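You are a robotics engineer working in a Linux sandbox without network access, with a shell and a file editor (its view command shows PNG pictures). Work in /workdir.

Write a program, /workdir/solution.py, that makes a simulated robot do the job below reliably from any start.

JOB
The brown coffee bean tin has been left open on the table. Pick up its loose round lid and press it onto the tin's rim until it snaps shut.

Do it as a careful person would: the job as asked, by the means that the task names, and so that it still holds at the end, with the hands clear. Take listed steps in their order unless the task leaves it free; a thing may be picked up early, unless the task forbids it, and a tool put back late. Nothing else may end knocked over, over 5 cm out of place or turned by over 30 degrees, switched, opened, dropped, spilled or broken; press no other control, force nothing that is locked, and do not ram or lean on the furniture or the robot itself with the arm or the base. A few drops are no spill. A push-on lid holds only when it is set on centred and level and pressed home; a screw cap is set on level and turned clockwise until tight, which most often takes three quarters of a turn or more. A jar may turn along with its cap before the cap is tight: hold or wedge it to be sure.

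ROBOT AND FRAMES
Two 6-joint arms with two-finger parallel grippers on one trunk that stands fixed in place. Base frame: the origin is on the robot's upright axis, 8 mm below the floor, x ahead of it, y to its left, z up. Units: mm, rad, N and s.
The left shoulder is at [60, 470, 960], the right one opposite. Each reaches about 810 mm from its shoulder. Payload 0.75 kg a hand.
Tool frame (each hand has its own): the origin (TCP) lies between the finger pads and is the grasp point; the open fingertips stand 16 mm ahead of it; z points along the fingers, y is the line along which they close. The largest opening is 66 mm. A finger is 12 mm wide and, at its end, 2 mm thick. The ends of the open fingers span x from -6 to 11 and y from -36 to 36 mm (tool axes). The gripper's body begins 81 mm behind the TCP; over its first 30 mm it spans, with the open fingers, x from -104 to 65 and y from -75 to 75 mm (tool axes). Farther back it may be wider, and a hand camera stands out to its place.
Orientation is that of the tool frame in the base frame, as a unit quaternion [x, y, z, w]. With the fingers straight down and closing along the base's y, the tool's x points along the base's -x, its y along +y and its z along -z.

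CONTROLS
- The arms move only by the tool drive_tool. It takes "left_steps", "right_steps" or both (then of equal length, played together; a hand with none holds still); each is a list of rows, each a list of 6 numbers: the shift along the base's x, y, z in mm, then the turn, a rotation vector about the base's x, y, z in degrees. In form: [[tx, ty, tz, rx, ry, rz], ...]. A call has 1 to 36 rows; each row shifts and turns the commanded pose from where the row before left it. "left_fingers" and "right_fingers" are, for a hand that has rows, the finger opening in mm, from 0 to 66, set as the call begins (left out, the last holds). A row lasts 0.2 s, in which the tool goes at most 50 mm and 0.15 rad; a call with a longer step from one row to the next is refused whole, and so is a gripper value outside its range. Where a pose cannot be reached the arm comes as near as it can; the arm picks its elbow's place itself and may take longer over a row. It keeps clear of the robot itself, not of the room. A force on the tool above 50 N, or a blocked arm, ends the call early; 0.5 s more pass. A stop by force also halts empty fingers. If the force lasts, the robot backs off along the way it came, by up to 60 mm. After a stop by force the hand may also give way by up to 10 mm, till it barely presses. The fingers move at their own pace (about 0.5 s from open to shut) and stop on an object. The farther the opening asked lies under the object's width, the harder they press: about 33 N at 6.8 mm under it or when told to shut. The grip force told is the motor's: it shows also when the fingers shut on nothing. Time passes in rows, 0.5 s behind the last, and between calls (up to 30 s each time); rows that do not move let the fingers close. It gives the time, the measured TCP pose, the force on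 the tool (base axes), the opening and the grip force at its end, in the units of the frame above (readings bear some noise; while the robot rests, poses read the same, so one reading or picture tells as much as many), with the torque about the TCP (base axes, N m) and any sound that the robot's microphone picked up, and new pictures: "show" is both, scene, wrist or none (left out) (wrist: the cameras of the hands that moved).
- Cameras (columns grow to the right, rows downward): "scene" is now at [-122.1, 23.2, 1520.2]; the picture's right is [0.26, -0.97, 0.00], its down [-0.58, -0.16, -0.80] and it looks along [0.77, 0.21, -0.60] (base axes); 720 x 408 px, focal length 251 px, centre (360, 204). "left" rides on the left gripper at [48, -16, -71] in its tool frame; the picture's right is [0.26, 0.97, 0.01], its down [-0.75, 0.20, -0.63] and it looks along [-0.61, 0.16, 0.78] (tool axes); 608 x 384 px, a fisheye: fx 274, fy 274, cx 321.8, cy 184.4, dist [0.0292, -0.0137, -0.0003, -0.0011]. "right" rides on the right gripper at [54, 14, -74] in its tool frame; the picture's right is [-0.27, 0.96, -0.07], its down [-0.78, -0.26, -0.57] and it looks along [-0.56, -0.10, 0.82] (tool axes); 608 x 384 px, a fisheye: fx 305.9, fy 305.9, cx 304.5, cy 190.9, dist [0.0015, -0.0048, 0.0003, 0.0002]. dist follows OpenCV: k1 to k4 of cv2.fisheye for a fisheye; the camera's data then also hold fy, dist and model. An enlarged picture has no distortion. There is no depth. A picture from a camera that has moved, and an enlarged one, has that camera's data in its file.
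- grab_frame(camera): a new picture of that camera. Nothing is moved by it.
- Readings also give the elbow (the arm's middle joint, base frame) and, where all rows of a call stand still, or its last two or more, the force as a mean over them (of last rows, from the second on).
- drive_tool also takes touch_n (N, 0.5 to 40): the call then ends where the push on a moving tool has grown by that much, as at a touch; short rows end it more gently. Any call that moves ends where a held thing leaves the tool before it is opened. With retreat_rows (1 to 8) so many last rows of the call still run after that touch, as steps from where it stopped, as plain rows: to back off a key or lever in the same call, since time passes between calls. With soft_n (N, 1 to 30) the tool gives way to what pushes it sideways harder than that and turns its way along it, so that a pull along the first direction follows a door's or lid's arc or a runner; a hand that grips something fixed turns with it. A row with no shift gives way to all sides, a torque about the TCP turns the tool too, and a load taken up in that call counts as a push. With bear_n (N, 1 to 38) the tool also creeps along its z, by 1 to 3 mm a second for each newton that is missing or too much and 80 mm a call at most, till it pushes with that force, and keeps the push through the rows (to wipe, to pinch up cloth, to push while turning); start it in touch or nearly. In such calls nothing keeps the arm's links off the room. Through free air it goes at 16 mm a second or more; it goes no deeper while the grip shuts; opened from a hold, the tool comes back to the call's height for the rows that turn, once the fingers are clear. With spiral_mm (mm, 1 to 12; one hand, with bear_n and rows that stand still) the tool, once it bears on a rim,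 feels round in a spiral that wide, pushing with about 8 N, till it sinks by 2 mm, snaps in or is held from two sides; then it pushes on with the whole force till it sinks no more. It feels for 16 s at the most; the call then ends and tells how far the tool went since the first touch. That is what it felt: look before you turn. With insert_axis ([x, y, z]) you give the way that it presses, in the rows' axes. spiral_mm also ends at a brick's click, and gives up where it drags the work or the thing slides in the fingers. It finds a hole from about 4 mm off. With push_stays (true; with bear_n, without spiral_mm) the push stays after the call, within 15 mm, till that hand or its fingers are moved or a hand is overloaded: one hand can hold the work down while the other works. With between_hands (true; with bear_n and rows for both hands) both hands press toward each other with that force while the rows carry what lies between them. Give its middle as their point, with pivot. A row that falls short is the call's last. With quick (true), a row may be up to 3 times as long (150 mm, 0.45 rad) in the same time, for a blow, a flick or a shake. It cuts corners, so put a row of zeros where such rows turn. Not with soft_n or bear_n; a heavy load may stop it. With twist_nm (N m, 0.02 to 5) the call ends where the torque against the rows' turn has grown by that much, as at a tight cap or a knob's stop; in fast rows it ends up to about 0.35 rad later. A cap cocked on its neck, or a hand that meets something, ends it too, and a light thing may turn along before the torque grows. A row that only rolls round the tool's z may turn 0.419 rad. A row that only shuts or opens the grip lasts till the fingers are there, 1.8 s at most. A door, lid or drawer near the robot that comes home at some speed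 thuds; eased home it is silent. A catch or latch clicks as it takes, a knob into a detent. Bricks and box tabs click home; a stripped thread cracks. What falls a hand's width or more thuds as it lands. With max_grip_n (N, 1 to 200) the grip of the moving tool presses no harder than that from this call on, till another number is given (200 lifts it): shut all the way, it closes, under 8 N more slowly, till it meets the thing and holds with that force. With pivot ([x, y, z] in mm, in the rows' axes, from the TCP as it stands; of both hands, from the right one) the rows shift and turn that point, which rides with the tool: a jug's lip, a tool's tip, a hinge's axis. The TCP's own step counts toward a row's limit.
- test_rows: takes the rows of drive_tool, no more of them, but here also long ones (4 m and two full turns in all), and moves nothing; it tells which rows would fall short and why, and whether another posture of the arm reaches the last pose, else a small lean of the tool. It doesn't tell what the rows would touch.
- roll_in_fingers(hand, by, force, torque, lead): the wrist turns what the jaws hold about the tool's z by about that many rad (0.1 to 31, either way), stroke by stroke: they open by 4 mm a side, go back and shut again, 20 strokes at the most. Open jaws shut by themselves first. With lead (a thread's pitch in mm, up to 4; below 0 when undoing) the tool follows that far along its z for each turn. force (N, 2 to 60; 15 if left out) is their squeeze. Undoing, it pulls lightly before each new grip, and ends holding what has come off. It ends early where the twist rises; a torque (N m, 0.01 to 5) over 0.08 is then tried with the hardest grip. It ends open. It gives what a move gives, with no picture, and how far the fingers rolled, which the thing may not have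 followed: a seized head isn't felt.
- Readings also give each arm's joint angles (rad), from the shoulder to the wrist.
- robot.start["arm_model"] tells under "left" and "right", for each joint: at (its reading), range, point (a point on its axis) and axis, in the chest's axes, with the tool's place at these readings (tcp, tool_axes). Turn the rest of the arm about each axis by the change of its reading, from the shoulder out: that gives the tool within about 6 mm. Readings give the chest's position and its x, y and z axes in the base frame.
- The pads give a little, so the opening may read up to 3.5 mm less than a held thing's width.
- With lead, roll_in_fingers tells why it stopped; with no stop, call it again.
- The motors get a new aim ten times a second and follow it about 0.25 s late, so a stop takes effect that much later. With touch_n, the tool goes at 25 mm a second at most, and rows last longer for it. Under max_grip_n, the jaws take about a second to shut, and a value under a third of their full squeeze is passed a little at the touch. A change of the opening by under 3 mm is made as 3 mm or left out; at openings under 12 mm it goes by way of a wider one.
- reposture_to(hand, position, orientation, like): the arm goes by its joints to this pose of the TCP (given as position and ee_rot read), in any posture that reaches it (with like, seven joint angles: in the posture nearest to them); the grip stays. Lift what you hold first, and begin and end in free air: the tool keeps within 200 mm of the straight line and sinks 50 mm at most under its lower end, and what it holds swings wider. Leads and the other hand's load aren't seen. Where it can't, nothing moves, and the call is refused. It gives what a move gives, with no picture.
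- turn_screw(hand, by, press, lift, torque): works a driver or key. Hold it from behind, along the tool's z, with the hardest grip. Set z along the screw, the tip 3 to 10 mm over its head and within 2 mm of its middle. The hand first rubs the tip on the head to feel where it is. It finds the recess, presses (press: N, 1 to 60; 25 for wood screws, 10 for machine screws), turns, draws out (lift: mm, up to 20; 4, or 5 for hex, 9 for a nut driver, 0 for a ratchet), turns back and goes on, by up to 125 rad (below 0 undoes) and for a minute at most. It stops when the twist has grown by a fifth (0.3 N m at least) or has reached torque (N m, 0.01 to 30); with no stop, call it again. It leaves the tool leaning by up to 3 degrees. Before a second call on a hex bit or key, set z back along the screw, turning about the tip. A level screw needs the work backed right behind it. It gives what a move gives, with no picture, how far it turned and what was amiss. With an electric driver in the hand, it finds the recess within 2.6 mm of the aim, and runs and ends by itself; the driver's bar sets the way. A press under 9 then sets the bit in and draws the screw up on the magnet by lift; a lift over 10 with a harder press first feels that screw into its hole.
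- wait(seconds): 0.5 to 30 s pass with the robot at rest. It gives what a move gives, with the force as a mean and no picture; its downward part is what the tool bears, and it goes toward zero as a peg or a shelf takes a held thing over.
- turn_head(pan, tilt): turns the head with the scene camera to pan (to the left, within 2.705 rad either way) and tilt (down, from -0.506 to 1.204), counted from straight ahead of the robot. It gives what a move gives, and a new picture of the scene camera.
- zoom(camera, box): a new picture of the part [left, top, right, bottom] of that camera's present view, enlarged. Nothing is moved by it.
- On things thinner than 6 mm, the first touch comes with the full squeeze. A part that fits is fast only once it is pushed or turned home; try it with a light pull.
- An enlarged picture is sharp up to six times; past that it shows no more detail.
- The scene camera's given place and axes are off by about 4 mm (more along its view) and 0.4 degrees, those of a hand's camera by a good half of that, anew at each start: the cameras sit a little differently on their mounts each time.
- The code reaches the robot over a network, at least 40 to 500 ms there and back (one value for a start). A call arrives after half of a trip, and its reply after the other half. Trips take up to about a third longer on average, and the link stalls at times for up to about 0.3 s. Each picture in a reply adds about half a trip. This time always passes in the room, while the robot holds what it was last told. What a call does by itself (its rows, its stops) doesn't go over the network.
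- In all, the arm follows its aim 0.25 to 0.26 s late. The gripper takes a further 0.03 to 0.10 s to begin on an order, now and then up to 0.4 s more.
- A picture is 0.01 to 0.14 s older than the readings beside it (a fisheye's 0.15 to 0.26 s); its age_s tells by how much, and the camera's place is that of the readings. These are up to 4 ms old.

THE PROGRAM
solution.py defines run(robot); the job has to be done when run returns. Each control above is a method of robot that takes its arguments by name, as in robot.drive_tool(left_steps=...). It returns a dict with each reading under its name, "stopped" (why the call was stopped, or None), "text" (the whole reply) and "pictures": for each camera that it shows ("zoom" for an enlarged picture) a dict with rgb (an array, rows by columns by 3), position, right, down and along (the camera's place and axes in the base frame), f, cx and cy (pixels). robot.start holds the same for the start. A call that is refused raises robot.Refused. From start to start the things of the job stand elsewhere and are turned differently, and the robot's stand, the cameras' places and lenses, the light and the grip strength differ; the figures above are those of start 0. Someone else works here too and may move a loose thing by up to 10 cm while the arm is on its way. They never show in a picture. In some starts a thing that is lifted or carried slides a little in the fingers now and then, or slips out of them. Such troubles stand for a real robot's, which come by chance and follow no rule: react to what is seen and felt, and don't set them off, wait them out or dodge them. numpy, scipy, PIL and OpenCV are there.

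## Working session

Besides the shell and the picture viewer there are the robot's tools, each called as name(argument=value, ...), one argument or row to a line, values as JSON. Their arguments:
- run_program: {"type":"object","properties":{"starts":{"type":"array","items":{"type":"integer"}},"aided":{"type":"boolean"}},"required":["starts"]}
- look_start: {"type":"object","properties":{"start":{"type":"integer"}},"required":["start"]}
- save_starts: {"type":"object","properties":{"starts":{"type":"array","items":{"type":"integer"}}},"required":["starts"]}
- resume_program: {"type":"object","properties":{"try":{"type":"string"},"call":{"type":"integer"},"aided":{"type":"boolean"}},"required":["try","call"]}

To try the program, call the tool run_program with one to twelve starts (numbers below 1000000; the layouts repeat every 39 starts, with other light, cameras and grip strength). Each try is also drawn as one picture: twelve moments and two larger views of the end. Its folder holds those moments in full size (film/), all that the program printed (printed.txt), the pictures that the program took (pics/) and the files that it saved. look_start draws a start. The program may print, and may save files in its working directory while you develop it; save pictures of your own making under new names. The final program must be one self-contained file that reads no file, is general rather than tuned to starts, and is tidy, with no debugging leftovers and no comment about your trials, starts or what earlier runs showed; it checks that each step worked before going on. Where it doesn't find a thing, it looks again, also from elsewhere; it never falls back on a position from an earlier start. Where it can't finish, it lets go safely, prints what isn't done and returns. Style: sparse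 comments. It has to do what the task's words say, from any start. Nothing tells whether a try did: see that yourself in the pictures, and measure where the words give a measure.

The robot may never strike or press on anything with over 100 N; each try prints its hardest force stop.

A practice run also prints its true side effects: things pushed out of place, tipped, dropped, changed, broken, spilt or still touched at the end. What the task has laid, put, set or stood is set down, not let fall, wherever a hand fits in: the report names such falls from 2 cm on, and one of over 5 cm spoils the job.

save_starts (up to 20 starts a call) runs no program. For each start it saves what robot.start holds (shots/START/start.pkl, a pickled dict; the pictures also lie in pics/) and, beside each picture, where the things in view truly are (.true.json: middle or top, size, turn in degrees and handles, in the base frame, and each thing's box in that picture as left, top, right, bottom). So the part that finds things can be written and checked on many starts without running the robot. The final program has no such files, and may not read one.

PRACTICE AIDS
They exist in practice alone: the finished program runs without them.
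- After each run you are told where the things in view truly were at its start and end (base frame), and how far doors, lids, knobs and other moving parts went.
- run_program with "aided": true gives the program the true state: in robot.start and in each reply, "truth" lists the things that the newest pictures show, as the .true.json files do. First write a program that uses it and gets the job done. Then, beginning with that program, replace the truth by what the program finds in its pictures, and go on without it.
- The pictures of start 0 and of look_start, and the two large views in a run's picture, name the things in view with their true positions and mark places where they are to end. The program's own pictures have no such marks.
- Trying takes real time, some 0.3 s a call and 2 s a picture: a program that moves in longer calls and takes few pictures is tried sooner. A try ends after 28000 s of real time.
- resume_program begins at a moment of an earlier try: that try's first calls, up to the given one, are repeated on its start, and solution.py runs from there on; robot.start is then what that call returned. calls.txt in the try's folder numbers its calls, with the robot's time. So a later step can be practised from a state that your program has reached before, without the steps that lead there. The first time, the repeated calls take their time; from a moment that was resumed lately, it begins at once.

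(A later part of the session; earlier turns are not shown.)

View /workdir/pics/v.png

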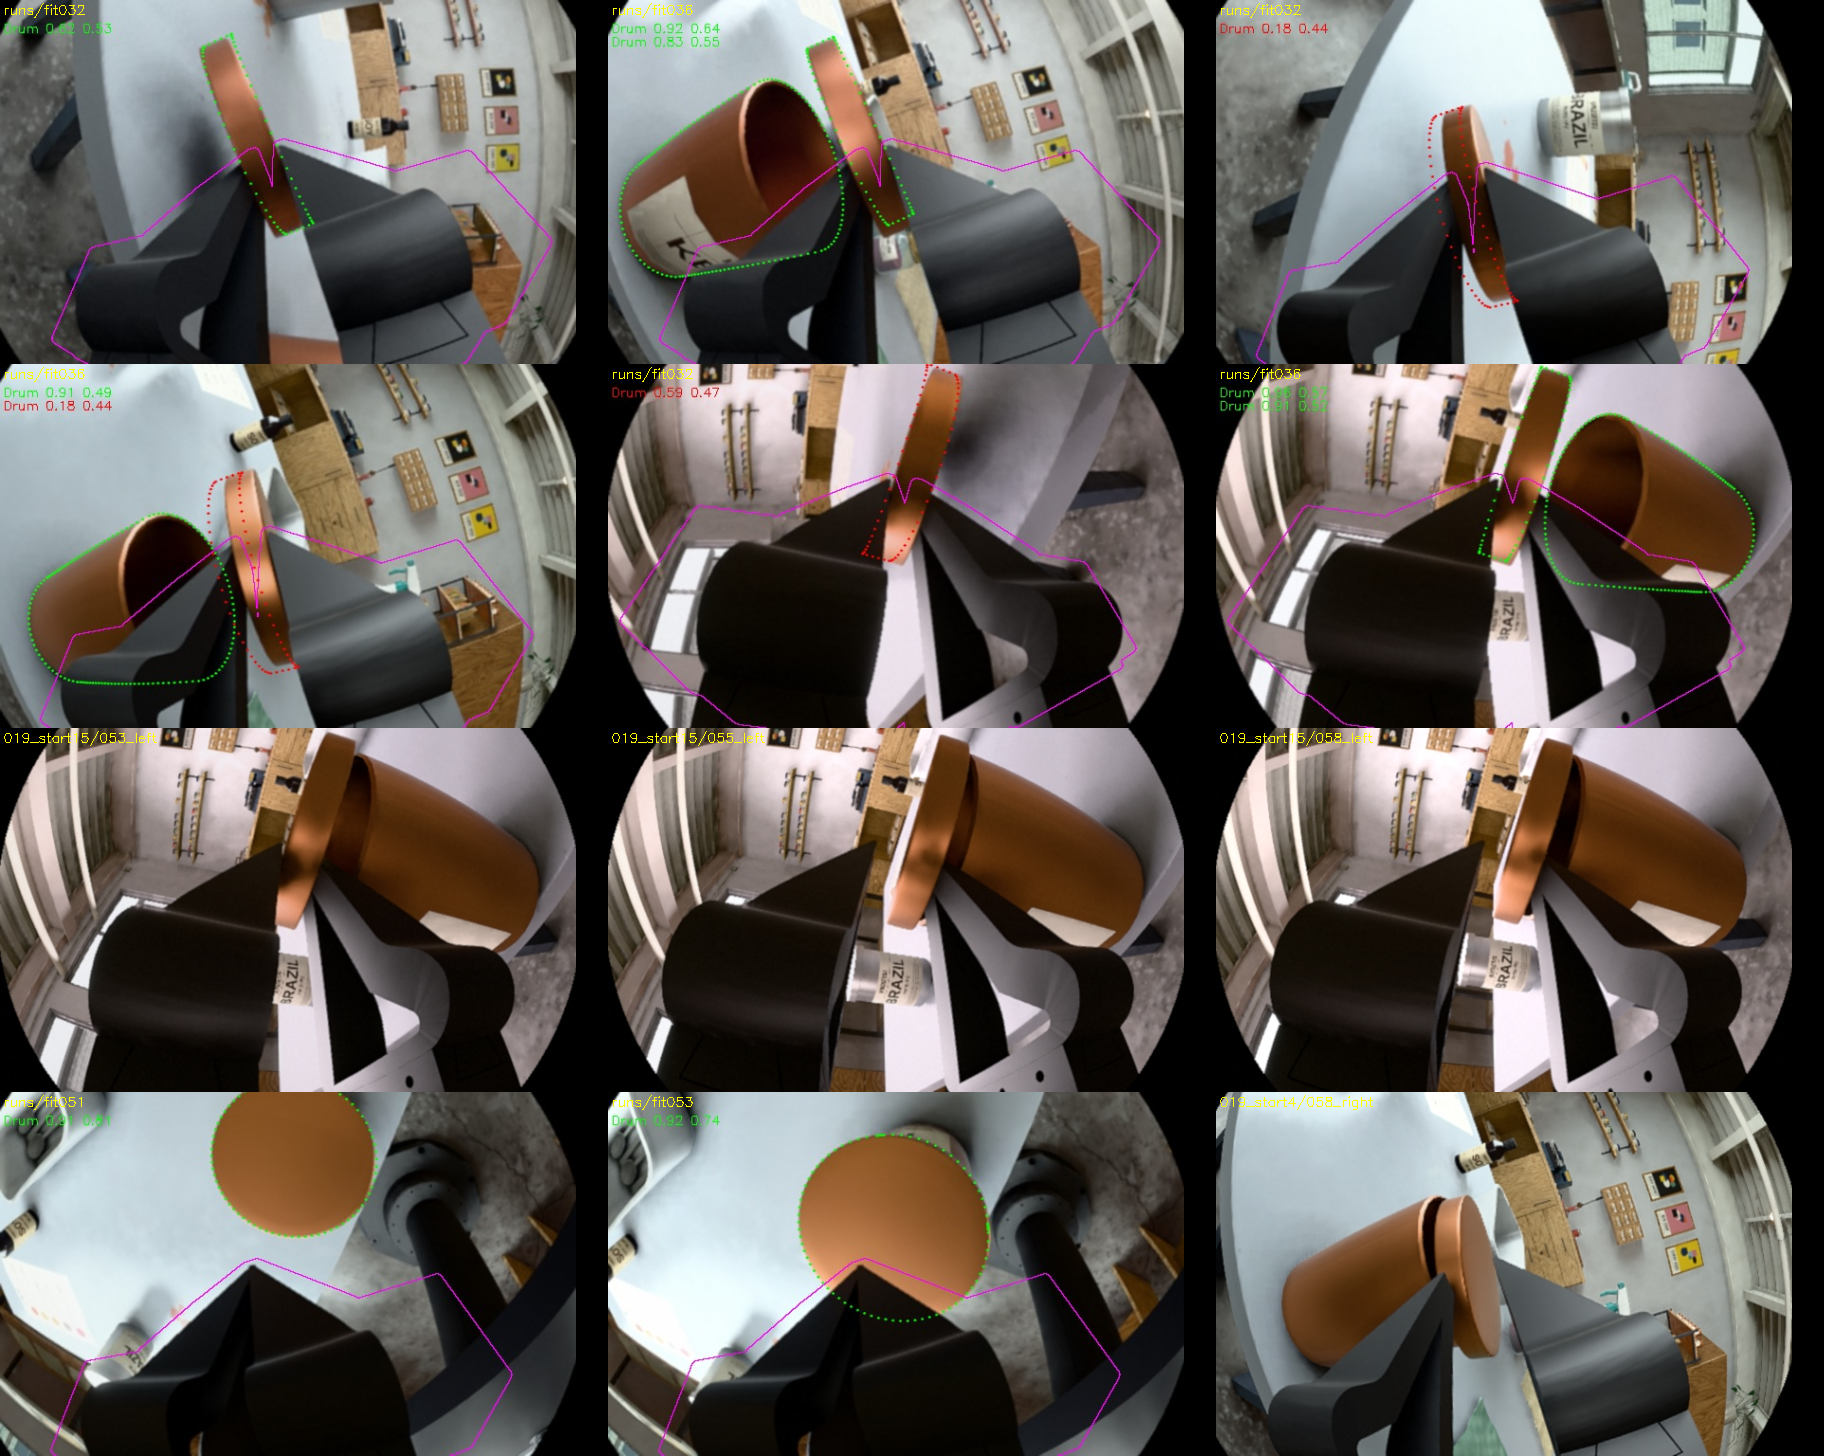

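```bash
cd /workdir && cat mk.sh ed.py && cat src/a_head.py src/b_vision.py
```

```text
cd /workdir
case $1 in
 dbg) cat src/[a-z]_*.py src/dbg.py src/dbg2.py > solution.py;;
 exp) cat src/[a-z]_*.py src/dbg.py src/dbg2.py src/exp.py > solution.py;;
 *) cat src/[a-z]_*.py | python3 -c "
import sys,re
s=sys.stdin.read()
s=re.sub(r'(?m)^ *self\.note\(.*\n','',s).replace('    def note(self, *what):\n        pass\n\n','')
sys.stdout.write(s)" > solution.py;;
esac
python3 -m py_compile solution.py
def sub(f,*pairs):
    s=open(f).read()
    for a,b in pairs:
        assert s.count(a)==1,(f,a,s.count(a))
        s=s.replace(a,b)
    open(f,'w').write(s)
def between(f,a,b,new):
    s=open(f).read();i=s.index(a);j=s.index(b,i) if b else len(s)
    open(f,'w').write(s[:i]+new+s[j:])
A,B,C,D,T=['/workdir/src/'+x+'.py' for x in('a_head','b_vision','c_arm','d_plan','e_task')]
"""Shut the open brown tin with its push-on lid.

The lid is wider than the jaws, so it is slid part way over the table's edge, taken by its
faces, laid on the rim and pressed home with the shut fingers.
"""
import copy
from functools import cached_property
from itertools import product

import cv2
import numpy as np
from scipy.optimize import least_squares
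from scipy.spatial.transform import Rotation

UP = np.array([0.0, 0.0, 1.0])
DEG = np.pi / 180
CIRCLE = np.array([[np.cos(a), np.sin(a), 0.0] for a in np.arange(0, 360, 5) * DEG])
TIP = 14.0
STAND_FRONT, STAND_TOP = 180.0, 833.0
LID_RADIUS, LID_HEIGHT, LID_PLATE = 45.5, 12.0, 3.0
TIN_RADIUS, TIN_HEIGHT = 42.0, 116.0
HOVER = 85.0  # fingertips over what they are about to touch
LEDGE = 18.0  # the lid's middle inside the table's edge, for the grasp
HOLD_BACK = 12.0  # the sliding fingers behind the lid's middle
BITE = 12.0  # fingertips past the lid's rim
JAWS_READY = 32.0
LID_SLANT = 13 * DEG


class Setback(Exception):
    """A step did not work out."""


def unit(v):
    v = np.asarray(v, float)
    return v / (np.linalg.norm(v, axis=-1, keepdims=True) + 1e-12)


def norm(v):
    return np.linalg.norm(v, axis=-1)


def flat(v):
    return np.asarray(v, float) * [1, 1, 0]


def rot(vector):
    return Rotation.from_rotvec(vector).as_matrix()


def rotvec(matrix):
    return Rotation.from_matrix(matrix).as_rotvec()


def heading(angle):
    return np.array([np.cos(angle), np.sin(angle), 0.0])


def bearing(v):
    return np.arctan2(v[1], v[0])


def turn_between(a, b):
    return unit(np.cross(a, b)) * np.arccos(np.clip(a @ b, -1, 1))


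def attitude(azimuth, dip, side):
    """Tool axes with the fingers dipped and closing in the upright plane; side +1 has y up."""
    z = heading(azimuth) * np.cos(dip) - UP * np.sin(dip)
    x = side * heading(azimuth + np.pi / 2)
    return np.column_stack([x, np.cross(z, x), z])


class View:
    """A picture with its camera."""

    def __init__(self, data):
        self.rgb = cv2.GaussianBlur(np.asarray(data["rgb"], np.float32), (0, 0), 0.7)
        self.p = np.array(data["position"], float)
        self.R = Rotation.from_matrix(np.column_stack([data["right"], data["down"], data["along"]])).as_matrix()
        self.f = np.array([data["f"], data.get("fy", data["f"])], float)
        self.c = np.array([data["cx"], data["cy"]], float) - 0.5
        self.dist = np.array(data["dist"], float) if data.get("model") == "fisheye" else None
        self.size = np.array(self.rgb.shape[1::-1])
        self.blind = np.zeros(self.rgb.shape[:2], bool)

    def _bend(self, theta):
        return theta * (1 + sum(k * theta ** (2 * i + 2) for i, k in enumerate(self.dist)))

    def project(self, points):
        q = (np.asarray(points, float) - self.p) @ self.R
        if self.dist is None:
            return self.c + self.f * q[..., :2] / np.maximum(q[..., 2:], 1.0)
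        r = norm(q[..., :2])[..., None] + 1e-9
        return self.c + self.f * self._bend(np.arctan2(r, q[..., 2:])) * q[..., :2] / r

    def rays(self, pixels):
        q = (np.asarray(pixels, float) - self.c) / self.f
        r = norm(q)[..., None] + 1e-9
        theta = np.arctan(r)
        for _ in range(0 if self.dist is None else 8):
            theta = theta + r - self._bend(theta)
        return np.concatenate([q / r * np.sin(theta), np.cos(theta)], -1) @ self.R.T

    def on_level(self, pixels, z):
        d = self.rays(pixels)
        return self.p + d * (z - self.p[2]) / np.minimum(d[..., 2:], -0.05)

    def cover(self, points, grow=0):
        """Mask of the convex shape that the points span in the picture."""
        mask = np.zeros(self.blind.shape, np.uint8)
        hull = cv2.convexHull(np.clip(self.project(points), -5000, 5000).round().astype(np.int32))
        cv2.fillConvexPoly(mask, hull, 1)
        if grow:
            cv2.polylines(mask, [hull], True, int(grow > 0), 2 * abs(grow))
        return mask > 0

    def shows(self, pixels, hidden):
        inside = ((pixels > 3) & (pixels < self.size - 4)).all(-1)
        return inside & ~pick(hidden, pixels)

    @cached_property
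    def white(self):
        pixels = self.rgb[::4, ::4].reshape(-1, 3)
        least = pixels.min(1)
        return np.median(pixels[least >= np.percentile(least, 80)], axis=0)

    @cached_property
    def light(self):
        return (self.rgb / self.white).mean(2)

    @cached_property
    def dark(self):
        return 1 - self.light

    @cached_property
    def brown(self):
        r, g, b = np.log(self.rgb / self.white + 0.04).transpose(2, 0, 1)
        return np.clip(np.minimum(1.9 * (r - g), 1.3 * (r - b)), 0, 1.2)


def pick(image, pixels):
    u = np.clip(np.rint(pixels[..., 0]).astype(int), 0, image.shape[1] - 1)
    v = np.clip(np.rint(pixels[..., 1]).astype(int), 0, image.shape[0] - 1)
    return image[v, u]


def sample(image, pixels):
    grid = pixels.astype(np.float32)
    return cv2.remap(image, grid[..., 0], grid[..., 1], cv2.INTER_LINEAR, borderMode=cv2.BORDER_REPLICATE)


class Body:
    """A rigid shape whose outline can be fitted to a picture. The map named by cue falls across it."""

    cue = "brown"
    support = 0.0
    seen = 0.0

    def __init__(self, p, R):
        self.p, self.R = np.array(p, float), R

    def moved(self, shift, turn=(0, 0, 0), pivot=None):
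        pivot = self.p if pivot is None else pivot
        other = copy.copy(self)
        other.p, other.R = pivot + rot(turn) @ (self.p - pivot) + shift, rot(turn) @ self.R
        return other

    def held_at(self, p, R):
        """This body, given in a tool's frame, with the tool at a pose."""
        return self.moved(p, rotvec(R), np.zeros(3))

    def place(self, local):
        return self.p + np.asarray(local, float) @ self.R.T

    def trace(self, view):
        """Outline points, their pixels and the outward normals in the picture."""
        points, tangents, inner = self.outline((view.p - self.p) @ self.R)
        pixels = view.project(self.place(points))
        normals = unit(view.project(self.place(points + 0.1 * tangents)) - pixels)[:, ::-1] * [1, -1]
        normals *= np.sign((normals * (pixels - view.project(self.place(inner)))).sum(1, keepdims=True))
        return self.place(points), pixels, normals


class Drum(Body):
    """A cylinder that hangs down from the middle of its top."""

    def __init__(self, p, radius, height, R=np.eye(3)):
        super().__init__(p, R)
        self.radius, self.height = radius, height

    @property
    def axis(self):
        return self.R[:, 2]

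    def ring(self, share=1.0, depth=0.0):
        return self.place(CIRCLE * self.radius * share - UP * depth)

    def hull(self):
        return np.vstack([self.ring(1, depth) for depth in np.linspace(0, self.height, 4)])

    def outline(self, eye):
        facing = CIRCLE @ eye > self.radius
        # Seen at a grazing angle, the top mirrors the room and only the side keeps its colour.
        top, foot = CIRCLE[facing != (eye[2] > 0.17 * norm(eye))], CIRCLE[facing != (eye[2] < -self.height)]
        points = [top * self.radius, foot * self.radius - UP * self.height]
        tangents = [np.cross(UP, top), np.cross(UP, foot)]
        depths = np.linspace(2, self.height - 2, max(4, int(self.height / 4)))[:, None]
        for side in (1, -1):
            flank = heading(bearing(eye) + side * np.arccos(min(1.0, self.radius / norm(eye[:2]))))
            if facing.any():
                points.append(flank * self.radius - UP * depths)
                tangents.append(UP + 0 * depths)
        return np.vstack(points), np.vstack(tangents), -UP * self.height / 2


class Edge(Body):
    """The table's upper edge: x points into the table, y runs along it."""

    cue = "light"

    @property
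    def inward(self):
        return self.R[:, 0]

    @property
    def along(self):
        return self.R[:, 1]

    def depth(self, points):
        return (points - self.p) @ self.inward

    def outline(self, eye):
        points = np.outer(np.linspace(-260, 260, 105), [0, 1, 0])
        return points, 0 * points + [0, 1, 0], points + [5, 0, 0]


class Fingers(Body):
    """The ends of both fingers, as the hand's own camera sees them."""

    cue = "dark"
    LINES = np.array([[[8.5, 3.8, 13], [15.2, 18.2, -20]], [[-2.9, 0.3, 13], [-20.1, 5.0, -35]]])

    def __init__(self, p, R, opening):
        super().__init__(p, R)
        self.opening = opening

    def both(self, local):
        local = np.asarray(local, float) + [0, self.opening / 2, 0]
        return local, local * [1, -1, 1]

    def outline(self, eye):
        points = np.vstack([np.linspace(a, b, 16) for a, b in self.LINES])
        tangents = np.repeat(unit(self.LINES[:, 1] - self.LINES[:, 0]), 16, axis=0)
        inner = 0 * points + self.LINES.mean((0, 1))
        return np.vstack(self.both(points)), np.vstack([tangents, tangents * [1, -1, 1]]), np.vstack(self.both(inner))

    def cover(self, view, grow):
        wedge = [[x, y, z] for z, sides, thick in ((16, (-4, 9), 2), (-5, (-9, 13), 14), (-25, (-15, 16), 26),
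                                                   (-58, (-24, 16), 36)) for x in sides for y in (0, thick)]
        knuckle = [[x, y, z] for x in (-14, 16) for y in (20, 46) for z in (-26, -55)]
        return np.any([view.cover(self.place(part), grow) for shape in (wedge, knuckle)
                       for part in self.both(shape)], axis=0)


def pixel_rates(view, body, points, sigma):
    """How the points' pixels move with the body's six motions, each in units of its sigma."""
    moves = np.concatenate([np.eye(3)[:, None] + 0 * points, np.cross(np.eye(3)[:, None], points - body.p)])
    return (view.project(points + 1e-3 * sigma[:, None, None] * moves) - view.project(points)) / 1e-3


def search(view, body, sigma, hidden):
    """Coarse to fine: move the outline to where the cue falls off all around it."""
    rng = np.random.default_rng(0)
    cue, seen = getattr(view, body.cue), (~hidden).astype(np.float32)
    state, spread = np.zeros(6), np.eye(6)
    pose = body
    for blur in (6, 4, 3, 2, 1.5):
        soft = cv2.GaussianBlur(cue * seen, (0, 0), blur) / (cv2.GaussianBlur(seen, (0, 0), blur) + 1e-3)
        fall = -np.dstack(np.gradient(soft)[::-1]) * seen[..., None] * blur
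        fall[[0, -1]] = fall[:, [0, -1]] = 0
        points, pixels, normals = pose.trace(view)
        rates, base = pixel_rates(view, pose, points, sigma), state
        for count in (4000 if blur == 6 else 800, 800):
            trials = rng.multivariate_normal(state, spread, count)
            at = pixels + np.tensordot(trials - base, rates, 1)
            score = np.tanh(8 * (pick(fall, at) * normals).sum(2)).mean(1) - 0.004 * (trials ** 2).sum(1)
            best = trials[np.argsort(-score)[:30]]
            state, spread = best.mean(0), 1.3 * np.cov(best.T) + 0.1 * spread
        pose = body.moved(*np.split(state * sigma, 2))
    return state


def find_edges(view, cue, pixels, normals, reach):
    """For each outline pixel, the offset along its normal to the likeliest edge, and that edge's weight."""
    steps = np.arange(-reach - 3, reach + 3.1, 0.5)
    at = pixels[:, None] + steps[:, None] * normals[:, None]
    beside = normals[:, None, ::-1] * [1, -1]
    rgb = sum(sample(view.rgb, at + k * beside) for k in (-1, 0, 1)) / 3
    level = sum(sample(cue, at + k * beside) for k in (-1, 0, 1)) / 3
    contrast = norm(rgb[:, 8:-4] - rgb[:, 4:-8]) / view.white.mean()
    fall = np.clip((level[:, 1:-11] - level[:, 11:-1]) / 0.25, 0, 1)
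    rows = np.arange(len(pixels))
    peaks = (contrast[:, 1:-1] >= contrast[:, :-2]) & (contrast[:, 1:-1] >= contrast[:, 2:])
    score = peaks * (np.minimum(contrast / 0.12, 1) * fall)[:, 1:-1]
    k = np.argmax(score * (1 + 0.3 * contrast[:, 1:-1] - 0.3 * np.abs(steps[7:-7]) / reach), axis=1)
    a, b, c = (contrast[rows, k + i] for i in range(3))
    return steps[k + 7] + np.clip(0.25 * (c - a) / (2 * b - a - c + 1e-6), -0.25, 0.25), score[rows, k]


def fit(view, body, shift, tilt=0.0, yaw=0.0, hidden=None):
    """The body's pose in the picture, given how far (one sigma) it may be from where it is thought to be.

    The result tells the share of its outline that is in sight (seen), and of that on a true edge (support).
    """
    hidden = view.blind if hidden is None else view.blind | hidden
    sigma = np.r_[shift * np.ones(3), tilt, tilt, yaw] + 1e-6
    state = search(view, body, sigma, hidden)
    for reach in (5, 4, 3, 2, 2):
        pose = body.moved(*np.split(state * sigma, 2))
        points, pixels, normals = pose.trace(view)
        shown = view.shows(pixels, hidden)
        offsets, weights = find_edges(view, getattr(view, body.cue), pixels, normals, reach)
        rates = (pixel_rates(view, pose, points, sigma) * normals).sum(2).T
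        step = np.zeros(6)
        for _ in range(5):
            w = shown * weights / (1 + ((offsets - rates @ step) / (0.3 * reach)) ** 2)
            step = np.linalg.solve(rates.T * w @ rates + np.eye(6), rates.T * w @ offsets - state)
        state = state + step
    pose = body.moved(*np.split(state * sigma, 2))
    hits = shown & (weights > 0.3) & (np.abs(offsets - rates @ step) < 1.2)
    pose.seen, pose.support = shown.mean(), hits.sum() / max(shown.sum(), 12)
    return pose


def brown_spots(view, z, hidden):
    """Places at height z of the larger brown patches, with their rough radii."""
    mask = cv2.morphologyEx(((view.brown > 0.3) & ~hidden).astype(np.uint8), cv2.MORPH_OPEN, np.ones((3, 3)))
    depth = cv2.distanceTransform(np.pad(mask, 1), cv2.DIST_L2, 5)[1:-1, 1:-1]
    count, labels = cv2.connectedComponents(mask)
    spots = []
    for label in range(1, count):
        v, u = np.unravel_index(np.argmax(depth * (labels == label)), depth.shape)
        place = view.on_level([u, v], z)
        radius = depth[v, u] * norm(place - view.p) / view.f[0]
        around = pick(view.light, view.project(place + 90 * CIRCLE))
        if 7 < radius < 70 and norm(place[:2]) < 1100 and np.mean(around > 0.55) > 0.25:
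            spots.append((radius, place))
    return [place for _, place in sorted(spots, key=lambda spot: -spot[0])[:6]]


def face_colour(view, drum, hidden):
    """The brown share of the drum's top, and how unevenly bright it is."""
    pixels = view.project(np.vstack([drum.ring(share) for share in (0.2, 0.4, 0.6, 0.8)]))
    pixels = pixels[view.shows(pixels, hidden)]
    if len(pixels) < 20:
        return 0.0, 0.0
    low, high = np.percentile(pick(view.rgb, pixels)[:, 0], [10, 95])
    return np.mean(pick(view.brown, pixels) > 0.2), 1 - low / high


def find_tin(view, rim_z, scale=1.0, slack=0.0):
    found = []
    for place in brown_spots(view, rim_z, view.blind):
        tin = Drum(place, TIN_RADIUS * scale, TIN_HEIGHT * scale)
        tin = fit(view, fit(view, tin, [30, 20, 20], slack), 20, slack)
        if tin.support > 0.45 and tin.seen > 0.5 and face_colour(view, tin, view.blind)[0] > 0.75:
            found.append(tin)
    return max(found, key=lambda tin: tin.support, default=None)


def find_lid(view, tin, slack=0.0):
    scale = tin.radius / TIN_RADIUS
    hidden = view.blind | view.cover(tin.hull(), 3)
    found = []
    for place in brown_spots(view, tin.p[2] - tin.height + LID_HEIGHT, hidden):
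        lid = Drum(place, LID_RADIUS * scale, LID_HEIGHT * scale)
        lid = fit(view, lid, [20, 20, 2 + 200 * slack], slack, hidden=hidden)
        if lid.support > 0.65 and lid.seen > 0.3 and face_colour(view, lid, hidden)[0] > 0.85:
            found.append(lid)
    return max(found, key=lambda lid: lid.support * lid.seen, default=None)


def find_edge(view, near, table_z, hidden):
    """The table's edge that faces the robot and is nearest to a place on the table."""
    soft = cv2.GaussianBlur(view.light, (0, 0), 1.2)
    fall = -np.dstack(np.gradient(soft)[::-1]) * ~hidden[..., None]
    fall[[0, -1]] = fall[:, [0, -1]] = 0
    near = np.array([near[0], near[1], table_z])
    gaps, run = np.arange(-10, 330, 2.0), np.linspace(-260, 260, 53)
    best = (0, None)
    for angle in np.arange(-70, 70, 0.7) * DEG:
        inward = heading(angle)
        points = near - gaps[:, None, None] * inward + run[:, None] * heading(angle + np.pi / 2)
        pixels = view.project(points)
        normals = unit(pixels[:, -1] - pixels[:, 0])[:, None, ::-1] * [1, -1]
        bright = pick(soft, pixels - 5 * normals) > 0.5
        score = (np.tanh(25 * (pick(fall, pixels) * normals).sum(2)) * (0.6 + 0.4 * bright)).mean(1)
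        if score.max() > best[0]:
            best = (score.max(), angle, score)
    if best[0] < 0.25:
        return None
    top, angle, score = best
    # The top's side shows as a second line just beyond its upper edge.
    k = int(np.argmax(score))
    peaks = [i for i in range(max(1, k - 18), k) if score[i] > 0.35 * top and score[i] >= score[i - 1:i + 2].max()]
    edge = Edge(near - gaps[min(peaks + [k])] * heading(angle), rot(angle * UP))
    return fit(view, edge, [1, 1, 0], yaw=0.005, hidden=hidden)




def find_other_tins(view, tin, edge, hidden):
    """Shut tins of any colour, found by their outline."""
    soft = cv2.GaussianBlur(np.log(view.light + 0.05), (0, 0), 0.8)
    slope = np.dstack(np.gradient(soft)[::-1]) * ~hidden[..., None]
    slope[[0, -1]] = slope[:, [0, -1]] = 0
    radius, height = tin.radius * LID_RADIUS / TIN_RADIUS, tin.height + LID_PLATE
    ring, foot = CIRCLE[::3], CIRCLE[21:52:3]
    flanks = np.array([[0, side * tin.radius, -depth] for side in (1, -1) for depth in np.linspace(20, height - 8, 8)])
    outline = np.vstack([radius * ring, tin.radius * foot - height * UP, flanks])
    tangents = np.vstack([np.cross(UP, ring), np.cross(UP, foot), 0 * flanks + UP])
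    tops = edge.place(list(product(np.arange(30, 420, 3.0), np.arange(-450, 450, 3.0), [height])))
    away = unit(flat(tops - view.p))
    axes = np.stack([away, np.cross(UP, away), 0 * away + UP], axis=1)
    pixels = view.project(tops[:, None] + outline @ axes)
    normals = unit(view.project(tops[:, None] + (outline + tangents) @ axes) - pixels)[..., ::-1] * [1, -1]
    slopes = pick(slope, pixels)
    across = np.abs((slopes * normals).sum(2))
    score = (np.tanh(100 * across) * (across / (norm(slopes) + 1e-6)) ** 8).mean(1)
    found = []
    while score.max() > 0.5 and len(found) < 3:
        found.append(Drum(tops[np.argmax(score)], radius, height))
        found[-1].support = score.max()
        score[norm(tops - found[-1].p) < 2 * radius] = 0
    return found
```

```bash
cd /workdir && cat src/c_arm.py src/d_plan.py
```

```text
class Arm:
    """One arm: its kinematics, and moves that make up for the sag and friction of its joints."""

    STIFFNESS = np.array([300.0, 185.0, 330.0, 190.0, 190.0, 190.0]) * 1000
    ZERO_ERROR = np.array([0.7, 0.7, 0.7, 2.5, 2.5, 2.5]) * DEG
    LEVEL_WRIST = np.array([0, 0, 2, 0, -1, np.pi / 2])
    FINGER = np.array([[2, 2, 10, 6], [0, 8, -10, 12], [0, 22, -40, 24], [0, 15, -70, 22]], float)
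    PALM = np.array([[0, 55, -93, 25], [0, -55, -93, 25], [0, 0, -93, 30], [-82, 0, -115, 32], [-45, 0, -115, 25],
                     [0, 0, -135, 35], [0, 0, -170, 32], [0, 0, -200, 40]], float)

    def __init__(self, rig, name):
        self.rig, self.name = rig, name
        self.sign = 1 if name == "right" else -1
        model = rig.last["arm_model"][name]
        points = np.array(model["point"]) + rig.last["chest position"]
        self.shoulder = points[1]
        upper = points[3] - points[1]
        self.upper, self.fore = norm(upper), norm(points[5] - points[3])
        self.hand = norm(np.array(model["tcp"]) - model["point"][5])
        self.crank = np.arctan2(upper @ heading(self.sign * model["at"][0]), upper[2]) - model["at"][1]
        self.range = np.delete(model["range"], 2, axis=0)
        self.zero, self.lean, self.bias, self.push = np.zeros(6), np.zeros(6), np.zeros((2, 6)), np.zeros(3)
        self.rest = self.solve(self.shoulder + [250, 0, 130], np.diag([-1.0, 1, -1]))
        self.lens_support = -1.0
        self.mount_camera(View(rig.last["pictures"][name]))
        self.guess_aim()

    def mount_camera(self, view):
        """The camera's pose on the hand, set right by the open fingers that show in its picture."""
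        p, R = self.read_pose()
        fingers = fit(view, Fingers(p, R, self.opening), 2.5)
        if fingers.support > self.lens_support:
            self.lens_support = fingers.support
            self.lens = Body((view.p - (fingers.p if fingers.support > 0.5 else p)) @ R, R.T @ view.R)

    def guess_aim(self):
        self.goal, self.aim_known = self.q, False
        self.aim = self.pose(self.q - self.zero + self.band(self.q).mean(0))

    def calibrate(self, seen, known):
        """Shift the joints' zeros till a thing that the hand's camera saw is about where it is known to be."""
        q, p, R = self.q, self.p, self.R

        def carried(change):
            new_p, new_R = self.pose(q + change)
            return seen.moved(new_p - p, rotvec(new_R @ R.T), p)

        def miss(change):
            body = carried(change)
            return np.r_[(body.p - known.p) / 3, (body.axis - known.axis) / DEG, change / self.ZERO_ERROR]

        change = least_squares(miss, np.zeros(6)).x
        self.zero, self.goal = self.zero + change, self.goal + change
        return carried(change)

    def read(self, what):
        return np.array(self.rig.last[f"{self.name}_{what}"], float)

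    def read_pose(self):
        return self.read("position"), Rotation.from_quat(self.read("ee_rot")).as_matrix()

    @property
    def q(self):
        rounded = np.delete(self.read("joint angles"), 2)
        exact = self.solve(*self.read_pose(), rounded, room=-0.1)
        return self.zero + (rounded if exact is None or norm(exact - rounded) > 0.05 else exact)

    @property
    def p(self):
        return self.pose(self.q)[0]

    @property
    def R(self):
        return self.pose(self.q)[1]

    @property
    def opening(self):
        return float(self.read("grip_width"))

    def solve(self, p, R, near=None, room=0.1):
        """Joint angles that reach a pose with some room to their limits, or None."""
        w = p - self.hand * R[:, 2] - self.shoulder
        d = norm(w)
        if not 150 < d < self.upper + self.fore - max(200 * room, 0.1):
            return None
        rise = np.arcsin(w[2] / d)
        upper = rise + np.arccos((self.upper ** 2 + d * d - self.fore ** 2) / (2 * self.upper * d))
        fore = rise - np.arccos((self.fore ** 2 + d * d - self.upper ** 2) / (2 * self.fore * d))
        lift = np.pi / 2 - upper - self.crank
        M = Rotation.from_euler("ZY", [bearing(w), -fore]).as_matrix().T @ (R[:, ::-1] * [1, 1, -1])
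        found = [np.array([self.sign * bearing(w), lift, np.pi / 2 - fore - lift,
                           self.sign * np.arctan2(s * M[1, 0], -s * M[2, 0]), s * np.arccos(np.clip(M[0, 0], -1, 1)),
                           self.sign * np.arctan2(s * M[0, 1], s * M[0, 2])]) for s in (1, -1)]
        q = min(found, key=lambda q: abs(q[3]) if near is None else norm(q - near))
        return q if np.minimum(q - self.range[:, 0], self.range[:, 1] - q).min() > room else None

    def chain(self, q):
        """Elbow, wrist and tool axes."""
        s = self.sign
        lift = q[1] + self.crank
        elbow = self.shoulder + self.upper * (heading(s * q[0]) * np.sin(lift) + UP * np.cos(lift))
        F = Rotation.from_euler("ZY", [s * q[0], q[1] + q[2] - np.pi / 2]).as_matrix()
        M = F @ Rotation.from_euler("XYX", [s * q[3], q[4], s * q[5]]).as_matrix()
        return elbow, elbow + self.fore * F[:, 0], M[:, ::-1] * [-1, 1, 1]

    def pose(self, q):
        _, wrist, R = self.chain(q)
        return wrist + self.hand * R[:, 2], R

    def balls(self, q, opening):
        """Centres and radii of balls that fill the arm; the first four are the ends of the fingers."""
        elbow, wrist, R = self.chain(q)
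        fingers = (self.FINGER + [0, opening / 2, 0, 0])[:, None] * [[1, 1, 1, 1], [1, -1, 1, 1]]
        hand = np.vstack([fingers.reshape(-1, 4), self.PALM, [*self.lens.place(-8 * UP), 18]])
        links = np.vstack([np.linspace(elbow, wrist, 6, endpoint=False), np.linspace(self.shoulder, elbow, 6)])
        centres = wrist + (hand[:, :3] + self.hand * UP) @ R.T
        return np.vstack([centres, links]), np.r_[hand[:, 3], np.full(len(links), 40.0)]

    def band(self, q):
        """How far the command leads each joint while it turns backward, and while it turns forward."""
        elbow = np.sin(q[1] + q[2]) + 0.25 * np.sin(q[1] + q[2] + q[4])
        shoulder = 1.8 * np.sin(q[1] + self.crank) + elbow
        return self.bias + 1e-3 * np.array([[-2.3, -10 - 16.3 * shoulder, 5 - 18 * elbow, -6, -5, -6],
                                            [2.3, 8 - 6.2 * shoulder, 9 - 7 * elbow, 6, 3, 6]])

    def strain(self, q, force):
        """The lead of the joints that makes the fingertips push with a force."""
        if not np.any(force):
            return 0.0
        tips = np.array([p + TIP * R[:, 2] for p, R in map(self.pose, q + 1e-4 * np.eye(7, 6, -1))])
        return (tips[1:] - tips[0]) / 1e-4 @ force / self.STIFFNESS

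    def drive(self, rows, fingers=None, **options):
        if fingers is not None:
            options[f"{self.name}_fingers"] = float(fingers)
        reply = self.rig.call("drive_tool", **{f"{self.name}_steps": np.asarray(rows, float).tolist()}, **options)
        if reply["stopped"] or "out of reach" in reply["text"] or "would meet" in reply["text"]:
            self.guess_aim()
            raise Setback(f"the {self.name} arm stopped short ({reply['stopped'] or 'out of reach'})")

    def follow(self, path, push=(0, 0, 0), free=True, **options):
        """Lead the joints along a path, ending with a push. The first row takes up the slack."""
        origin = self.q
        path = np.vstack([origin, path])
        steps = np.diff(path, axis=0)
        turning = np.abs(steps).sum(0) > 8e-4
        pushes = np.linspace(self.push if np.any(push) else push, push, len(path))
        rows, aim = [], self.aim
        for q, step, force in zip(path, np.vstack([steps[:1], steps]), pushes):
            self.lean = np.where(turning & (step != 0), np.sign(step), self.lean)
            low, high = self.band(q)
            p, R = self.pose(q - self.zero + low + (high - low) * (self.lean + 1) / 2 + self.strain(q, force))
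            shift, turn = p - aim[0], rotvec(R @ aim[1].T)
            parts = int(max(norm(shift) / 49, norm(turn) / 0.145)) + 1
            rows += [np.r_[shift, turn / DEG] / parts] * parts
            aim = p, R
        self.aim, self.goal, self.push = aim, path[-1], np.array(push, float)
        rows.append(np.zeros(6))
        for first in range(0, len(rows), 36):
            self.drive(rows[first:first + 36], **options)
        if free and not np.any(push):
            moved = (self.q - origin) * self.lean > 0.004
            self.bias[(self.lean > 0).astype(int), range(6)] += 0.5 * moved * np.clip(self.goal - self.q, -0.012, 0.012)

    def line(self, p, R, step):
        """Joint path of a straight move."""
        path = [self.q]
        p0, R0 = self.pose(path[0])
        turn = rotvec(R @ R0.T)
        count = int(max(norm(p - p0) / step, norm(turn) / 0.05)) + 1
        for share in np.arange(1, count + 1) / count:
            q = self.solve(p0 + share * (p - p0), rot(share * turn) @ R0, path[-1], room=0.03)
            if q is None or np.abs(q - path[-1]).max() > 0.6:
                raise Setback(f"the {self.name} arm can't reach")
            path.append(q)
        return path[1:]

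    def go(self, p, R=None, step=10.0, **options):
        self.follow(self.line(p, self.pose(self.goal)[1] if R is None else R, step), **options)

    def shift(self, move, **options):
        self.go(self.pose(self.goal)[0] + move, **options)

    def settle(self):
        """A move by the joints leaves no doubt about the pose that the arm is told."""
        p, R = self.pose(self.goal - self.zero + self.band(self.goal).mean(0))
        self.rig.call("reposture_to", hand=self.name, position=p.tolist(),
                      orientation=Rotation.from_matrix(R).as_quat().tolist(), like=np.insert(self.goal, 2, 0).tolist())
        self.aim, self.aim_known, self.bias = (p, R), True, np.zeros((2, 6))

    def grip(self, opening, rows=1, **options):
        self.drive(np.zeros((rows, 6)), opening, **options)


class Rig:
    """The robot with its newest readings and its cameras."""

    def __init__(self, robot):
        self.robot = robot
        self.last = dict(robot.start)
        self.sounds = []
        self.arms = Arm(self, "left"), Arm(self, "right")
        self.head = View(robot.start["pictures"]["scene"])

    def call(self, name, **arguments):
        try:
            reply = getattr(self.robot, name)(**arguments)
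        except self.robot.Refused as refusal:
            for arm in self.arms:
                arm.guess_aim()
            raise Setback(f"{name} was refused: {refusal}")
        self.last.update(reply)
        self.sounds += [line for line in reply["text"].splitlines() if line.startswith("heard")]
        return reply

    def turn_head(self, pan, tilt):
        self.head = View(self.call("turn_head", pan=pan, tilt=tilt)["pictures"]["scene"])

    def scene_view(self, points, margin=0):
        """An enlarged picture from the head around the points, blind where the arms are."""
        pixels = self.head.project(points)
        low = np.clip(pixels.min(0) - margin, 0, self.head.size - 40)
        high = np.clip(pixels.max(0) + margin, low + 40, self.head.size)
        view = View(self.call("zoom", camera="scene", box=[*low.tolist(), *high.tolist()])["pictures"]["zoom"])
        for arm in self.arms:
            for centre, radius in zip(*arm.balls(arm.q, arm.opening)):
                view.blind |= view.cover(centre + (radius + 8) * CIRCLE[::4] @ view.R.T)
        return view

    def hand_view(self, arm):
        """A picture from a hand's camera, blind where the fingers are."""
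        view = View(self.call("grab_frame", camera=arm.name)["pictures"][arm.name])
        view.p, view.R = arm.p + arm.R @ arm.lens.p, arm.R @ arm.lens.R
        view.blind = Fingers(arm.p, arm.R, arm.opening).cover(view, 4)
        return view


def cheapest(options, assess):
    """The best of some (cost, option) pairs. assess gives an option's further cost and its outcome."""
    best = (np.inf, None)
    for cost, option in sorted(options, key=lambda pair: pair[0]):
        if cost >= best[0]:
            break
        further, outcome = assess(*option)
        if cost + further < best[0]:
            best = (cost + further, outcome)
    return best


class Scene:
    """Where things are, and how the arms can get at them."""

    def __init__(self, arms):
        self.arms = arms
        self.tin = self.lid = self.edge = None
        self.others = []

    def room(self, points, tin=True, table=True):
        """Distance from the points to the robot's stand, the table and what stands on it."""
        gaps = [(points[:, 0] - STAND_FRONT, points[:, 2] - STAND_TOP)]
        if table and self.edge:
            gaps.append((-self.edge.depth(points), points[:, 2] - self.edge.p[2]))
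        for drum in self.others + [self.tin] * bool(tin and self.tin):
            gaps.append((norm(flat(points - drum.p)) - drum.radius, points[:, 2] - drum.p[2]))
        return np.min([np.hypot(np.maximum(a, 0), np.maximum(b, 0)) + np.minimum(np.maximum(a, b), 0)
                       for a, b in gaps], axis=0)

    def clearance(self, arm, q, opening, load=None, **touching):
        """The arm's least room; the fingertips may come near what touching switches off."""
        centres, radii = arm.balls(q, opening)
        room = np.r_[self.room(centres[:4], **touching), self.room(centres[4:])] - radii
        if load is not None:
            p, R = arm.pose(q)
            room = np.r_[room, self.room(p + load.hull()[::6] @ R.T)]
        return room.min()

    def hardship(self, arm, places, R, opening, near=None, **touching):
        """The cost of working at these places with one attitude, and the posture for the first."""
        postures = []
        for p in places:
            postures.append(arm.solve(p, R, postures[0] if postures else near))
            if postures[-1] is None:
                return np.inf, None
        room = min(self.clearance(arm, q, opening, **touching) for q in postures)
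        bend = min(abs(q[4]) for q in postures)
        stretch = max(norm(arm.chain(q)[1] - arm.shoulder) for q in postures) - (arm.upper + arm.fore)
        if room < 6:
            return np.inf, None
        return 0.1 * max(0, 32 - room) ** 2 + 150 * max(0, 0.35 - bend) + 0.2 * max(0, stretch + 60), postures[0]

    def plan_touch(self, middles, offsets, **touching):
        """How to set shut fingers on the lid at these places: the cost, and the arm, posture and offset."""
        def assess(arm, R, offset):
            places = [middle + offset - TIP * R[:, 2] + height * UP for height in (HOVER, 0) for middle in middles]
            cost, q = self.hardship(arm, places, R, 0, **touching)
            return cost, (arm, q, offset)

        options = []
        for arm, side, dip, skew in product(self.arms, (1, -1), (75, 65, 55, 48), (0, 20, -20, 40, -40)):
            reach = flat(np.mean(middles, axis=0) - arm.shoulder)
            R = attitude(bearing(reach) + skew * DEG, dip * DEG, side)
            cost = 0.02 * (75 - dip) ** 2 + 0.1 * abs(skew) + 0.01 * norm(reach) + 4 * (1 - R[:, 0] @ self.edge.inward)
            options += [(cost + 0.2 * norm(offset - offsets[0]), (arm, R, offset)) for offset in offsets]
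        return cheapest(options, assess)

    def plan_slide(self, spot):
        offsets = [HOLD_BACK * self.edge.inward + aside * self.edge.along for aside in (0, 26, -26)]
        return self.plan_touch(np.linspace(self.lid.p, spot, 3), offsets, table=False)

    def grasp_places(self, lid, R):
        """Where the tool looks from afar and from near, gets ready, slips over the rim, grips, and lifts to."""
        skew = np.clip(bearing(R[:, 2] @ self.edge.R), -25 * DEG, 25 * DEG)
        inward = heading(bearing(self.edge.inward) + skew)
        around = lid.p - lid.radius * inward - lid.height / 2 * UP + (BITE - TIP) * R[:, 2] - 2 * R[:, 0]
        ready = around - 12 * unit(flat(R[:, 2])) - 12 * inward
        # The lower finger raises the near side till the lid lies along the fingers.
        slant = np.arctan(R[:, 1] @ inward / R[2, 1]) - 2 * DEG
        grip = around + 2 * lid.radius * (np.sin(slant) * UP + (1 - np.cos(slant)) * inward) + 6 * slant * inward
        return ready + 50 * UP - 10 * inward, ready + 25 * UP, ready, around, grip, grip + 30 * UP + 25 * inward

    def plan_grasp(self, spots):
        """The best of some (cost, place) pairs for the lid to be taken at, with the arm and its posture."""
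        def assess(arm, spot, R):
            places = self.grasp_places(self.lid.moved(spot - self.lid.p), R)
            cost, q = self.hardship(arm, places, R, JAWS_READY, arm.LEVEL_WRIST, table=False)
            return cost, (spot, arm, q)

        options = []
        for arm in self.arms:
            placing = self.plan_placing(arm)[0]
            for (cost, spot), skew, dip in product(spots, range(-72, 73, 6), (8, 12, 16, 20, 24)):
                R = attitude(bearing(self.edge.inward) + skew * DEG, dip * DEG, arm.sign)
                options.append((cost + placing + 0.003 * skew ** 2 + 0.06 * (dip - 8) ** 2, (arm, spot, R)))
        return cheapest(options, assess)[1]

    def edge_spots(self):
        """Places at the table's edge that the lid can be slid to in a straight line, with their costs."""
        lid, edge = self.lid, self.edge
        nearest = lid.p - (edge.depth(lid.p) - LEDGE) * edge.inward
        spots = []
        for aside in range(-200, 201, 25):
            spot = nearest + aside * edge.along
            way = np.linspace(lid.p, spot, 12)
            room = self.room(way, table=False) - lid.radius
            if room.min() > min(12, room[0] - 1):
                spots.append((self.plan_slide(spot)[0] + 0.08 * abs(aside), spot))
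        return spots

    def plan_placing(self, arm, load=None):
        """The cost of holding the lid over the tin, and the posture for it."""
        middle = np.array([0, arm.sign * LID_HEIGHT / 2, TIP - BITE + LID_RADIUS]) if load is None else load.p

        def assess(R):
            on = self.tin.p + 15 * UP - R @ middle
            return self.hardship(arm, [on + 55 * UP, on, on - 45 * R[:, 2]], R, 20, arm.LEVEL_WRIST, tin=False)

        straight = bearing(self.tin.p - arm.shoulder)
        return cheapest([(0.002 * skew ** 2, [attitude(straight + skew * DEG, LID_SLANT, np.sign(middle[1]))])
                         for skew in range(-70, 71, 10)], assess)

    def route(self, arm, goal, opening, load=None):
        """A joint path to the goal that keeps clear, by way of raised postures if need be."""
        def escapes(q):
            p, R = arm.pose(q)
            ways = [(arm.solve(p - back * unit(flat(R[:, 2])) + up * UP, R, q, room=0.05))
                    for back, up in ((0, 60), (0, 150), (60, 30), (60, 130), (30, 230), (140, 160))]
            return [[]] + [[way] for way in ways if way is not None]

        def assess(*stops):
            path = [start]
            for stop in stops:
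                span = max(norm(arm.pose(stop)[0] - arm.pose(path[-1])[0]) / 32, np.abs(stop - path[-1]).max() / 0.1)
                path += list(np.linspace(path[-1], stop, int(span) + 2)[1:])
            tips = np.array([arm.pose(q)[0] for q in path])
            room = np.array([self.clearance(arm, q, opening, load) for q in path])
            wanted = np.minimum(40, np.minimum(room[0] + 0.15 * norm(tips - tips[0]), room[-1] + 0.15 * norm(tips - tips[-1])))
            return max(0, (wanted - room).max() - 3) ** 2, path[1:]

        start = arm.q
        ways = [out + back + [goal] for out, back in product(escapes(start), escapes(goal))]
        return cheapest([(np.abs(np.diff([start] + way, axis=0)).sum(), way) for way in ways], assess)[1]
```

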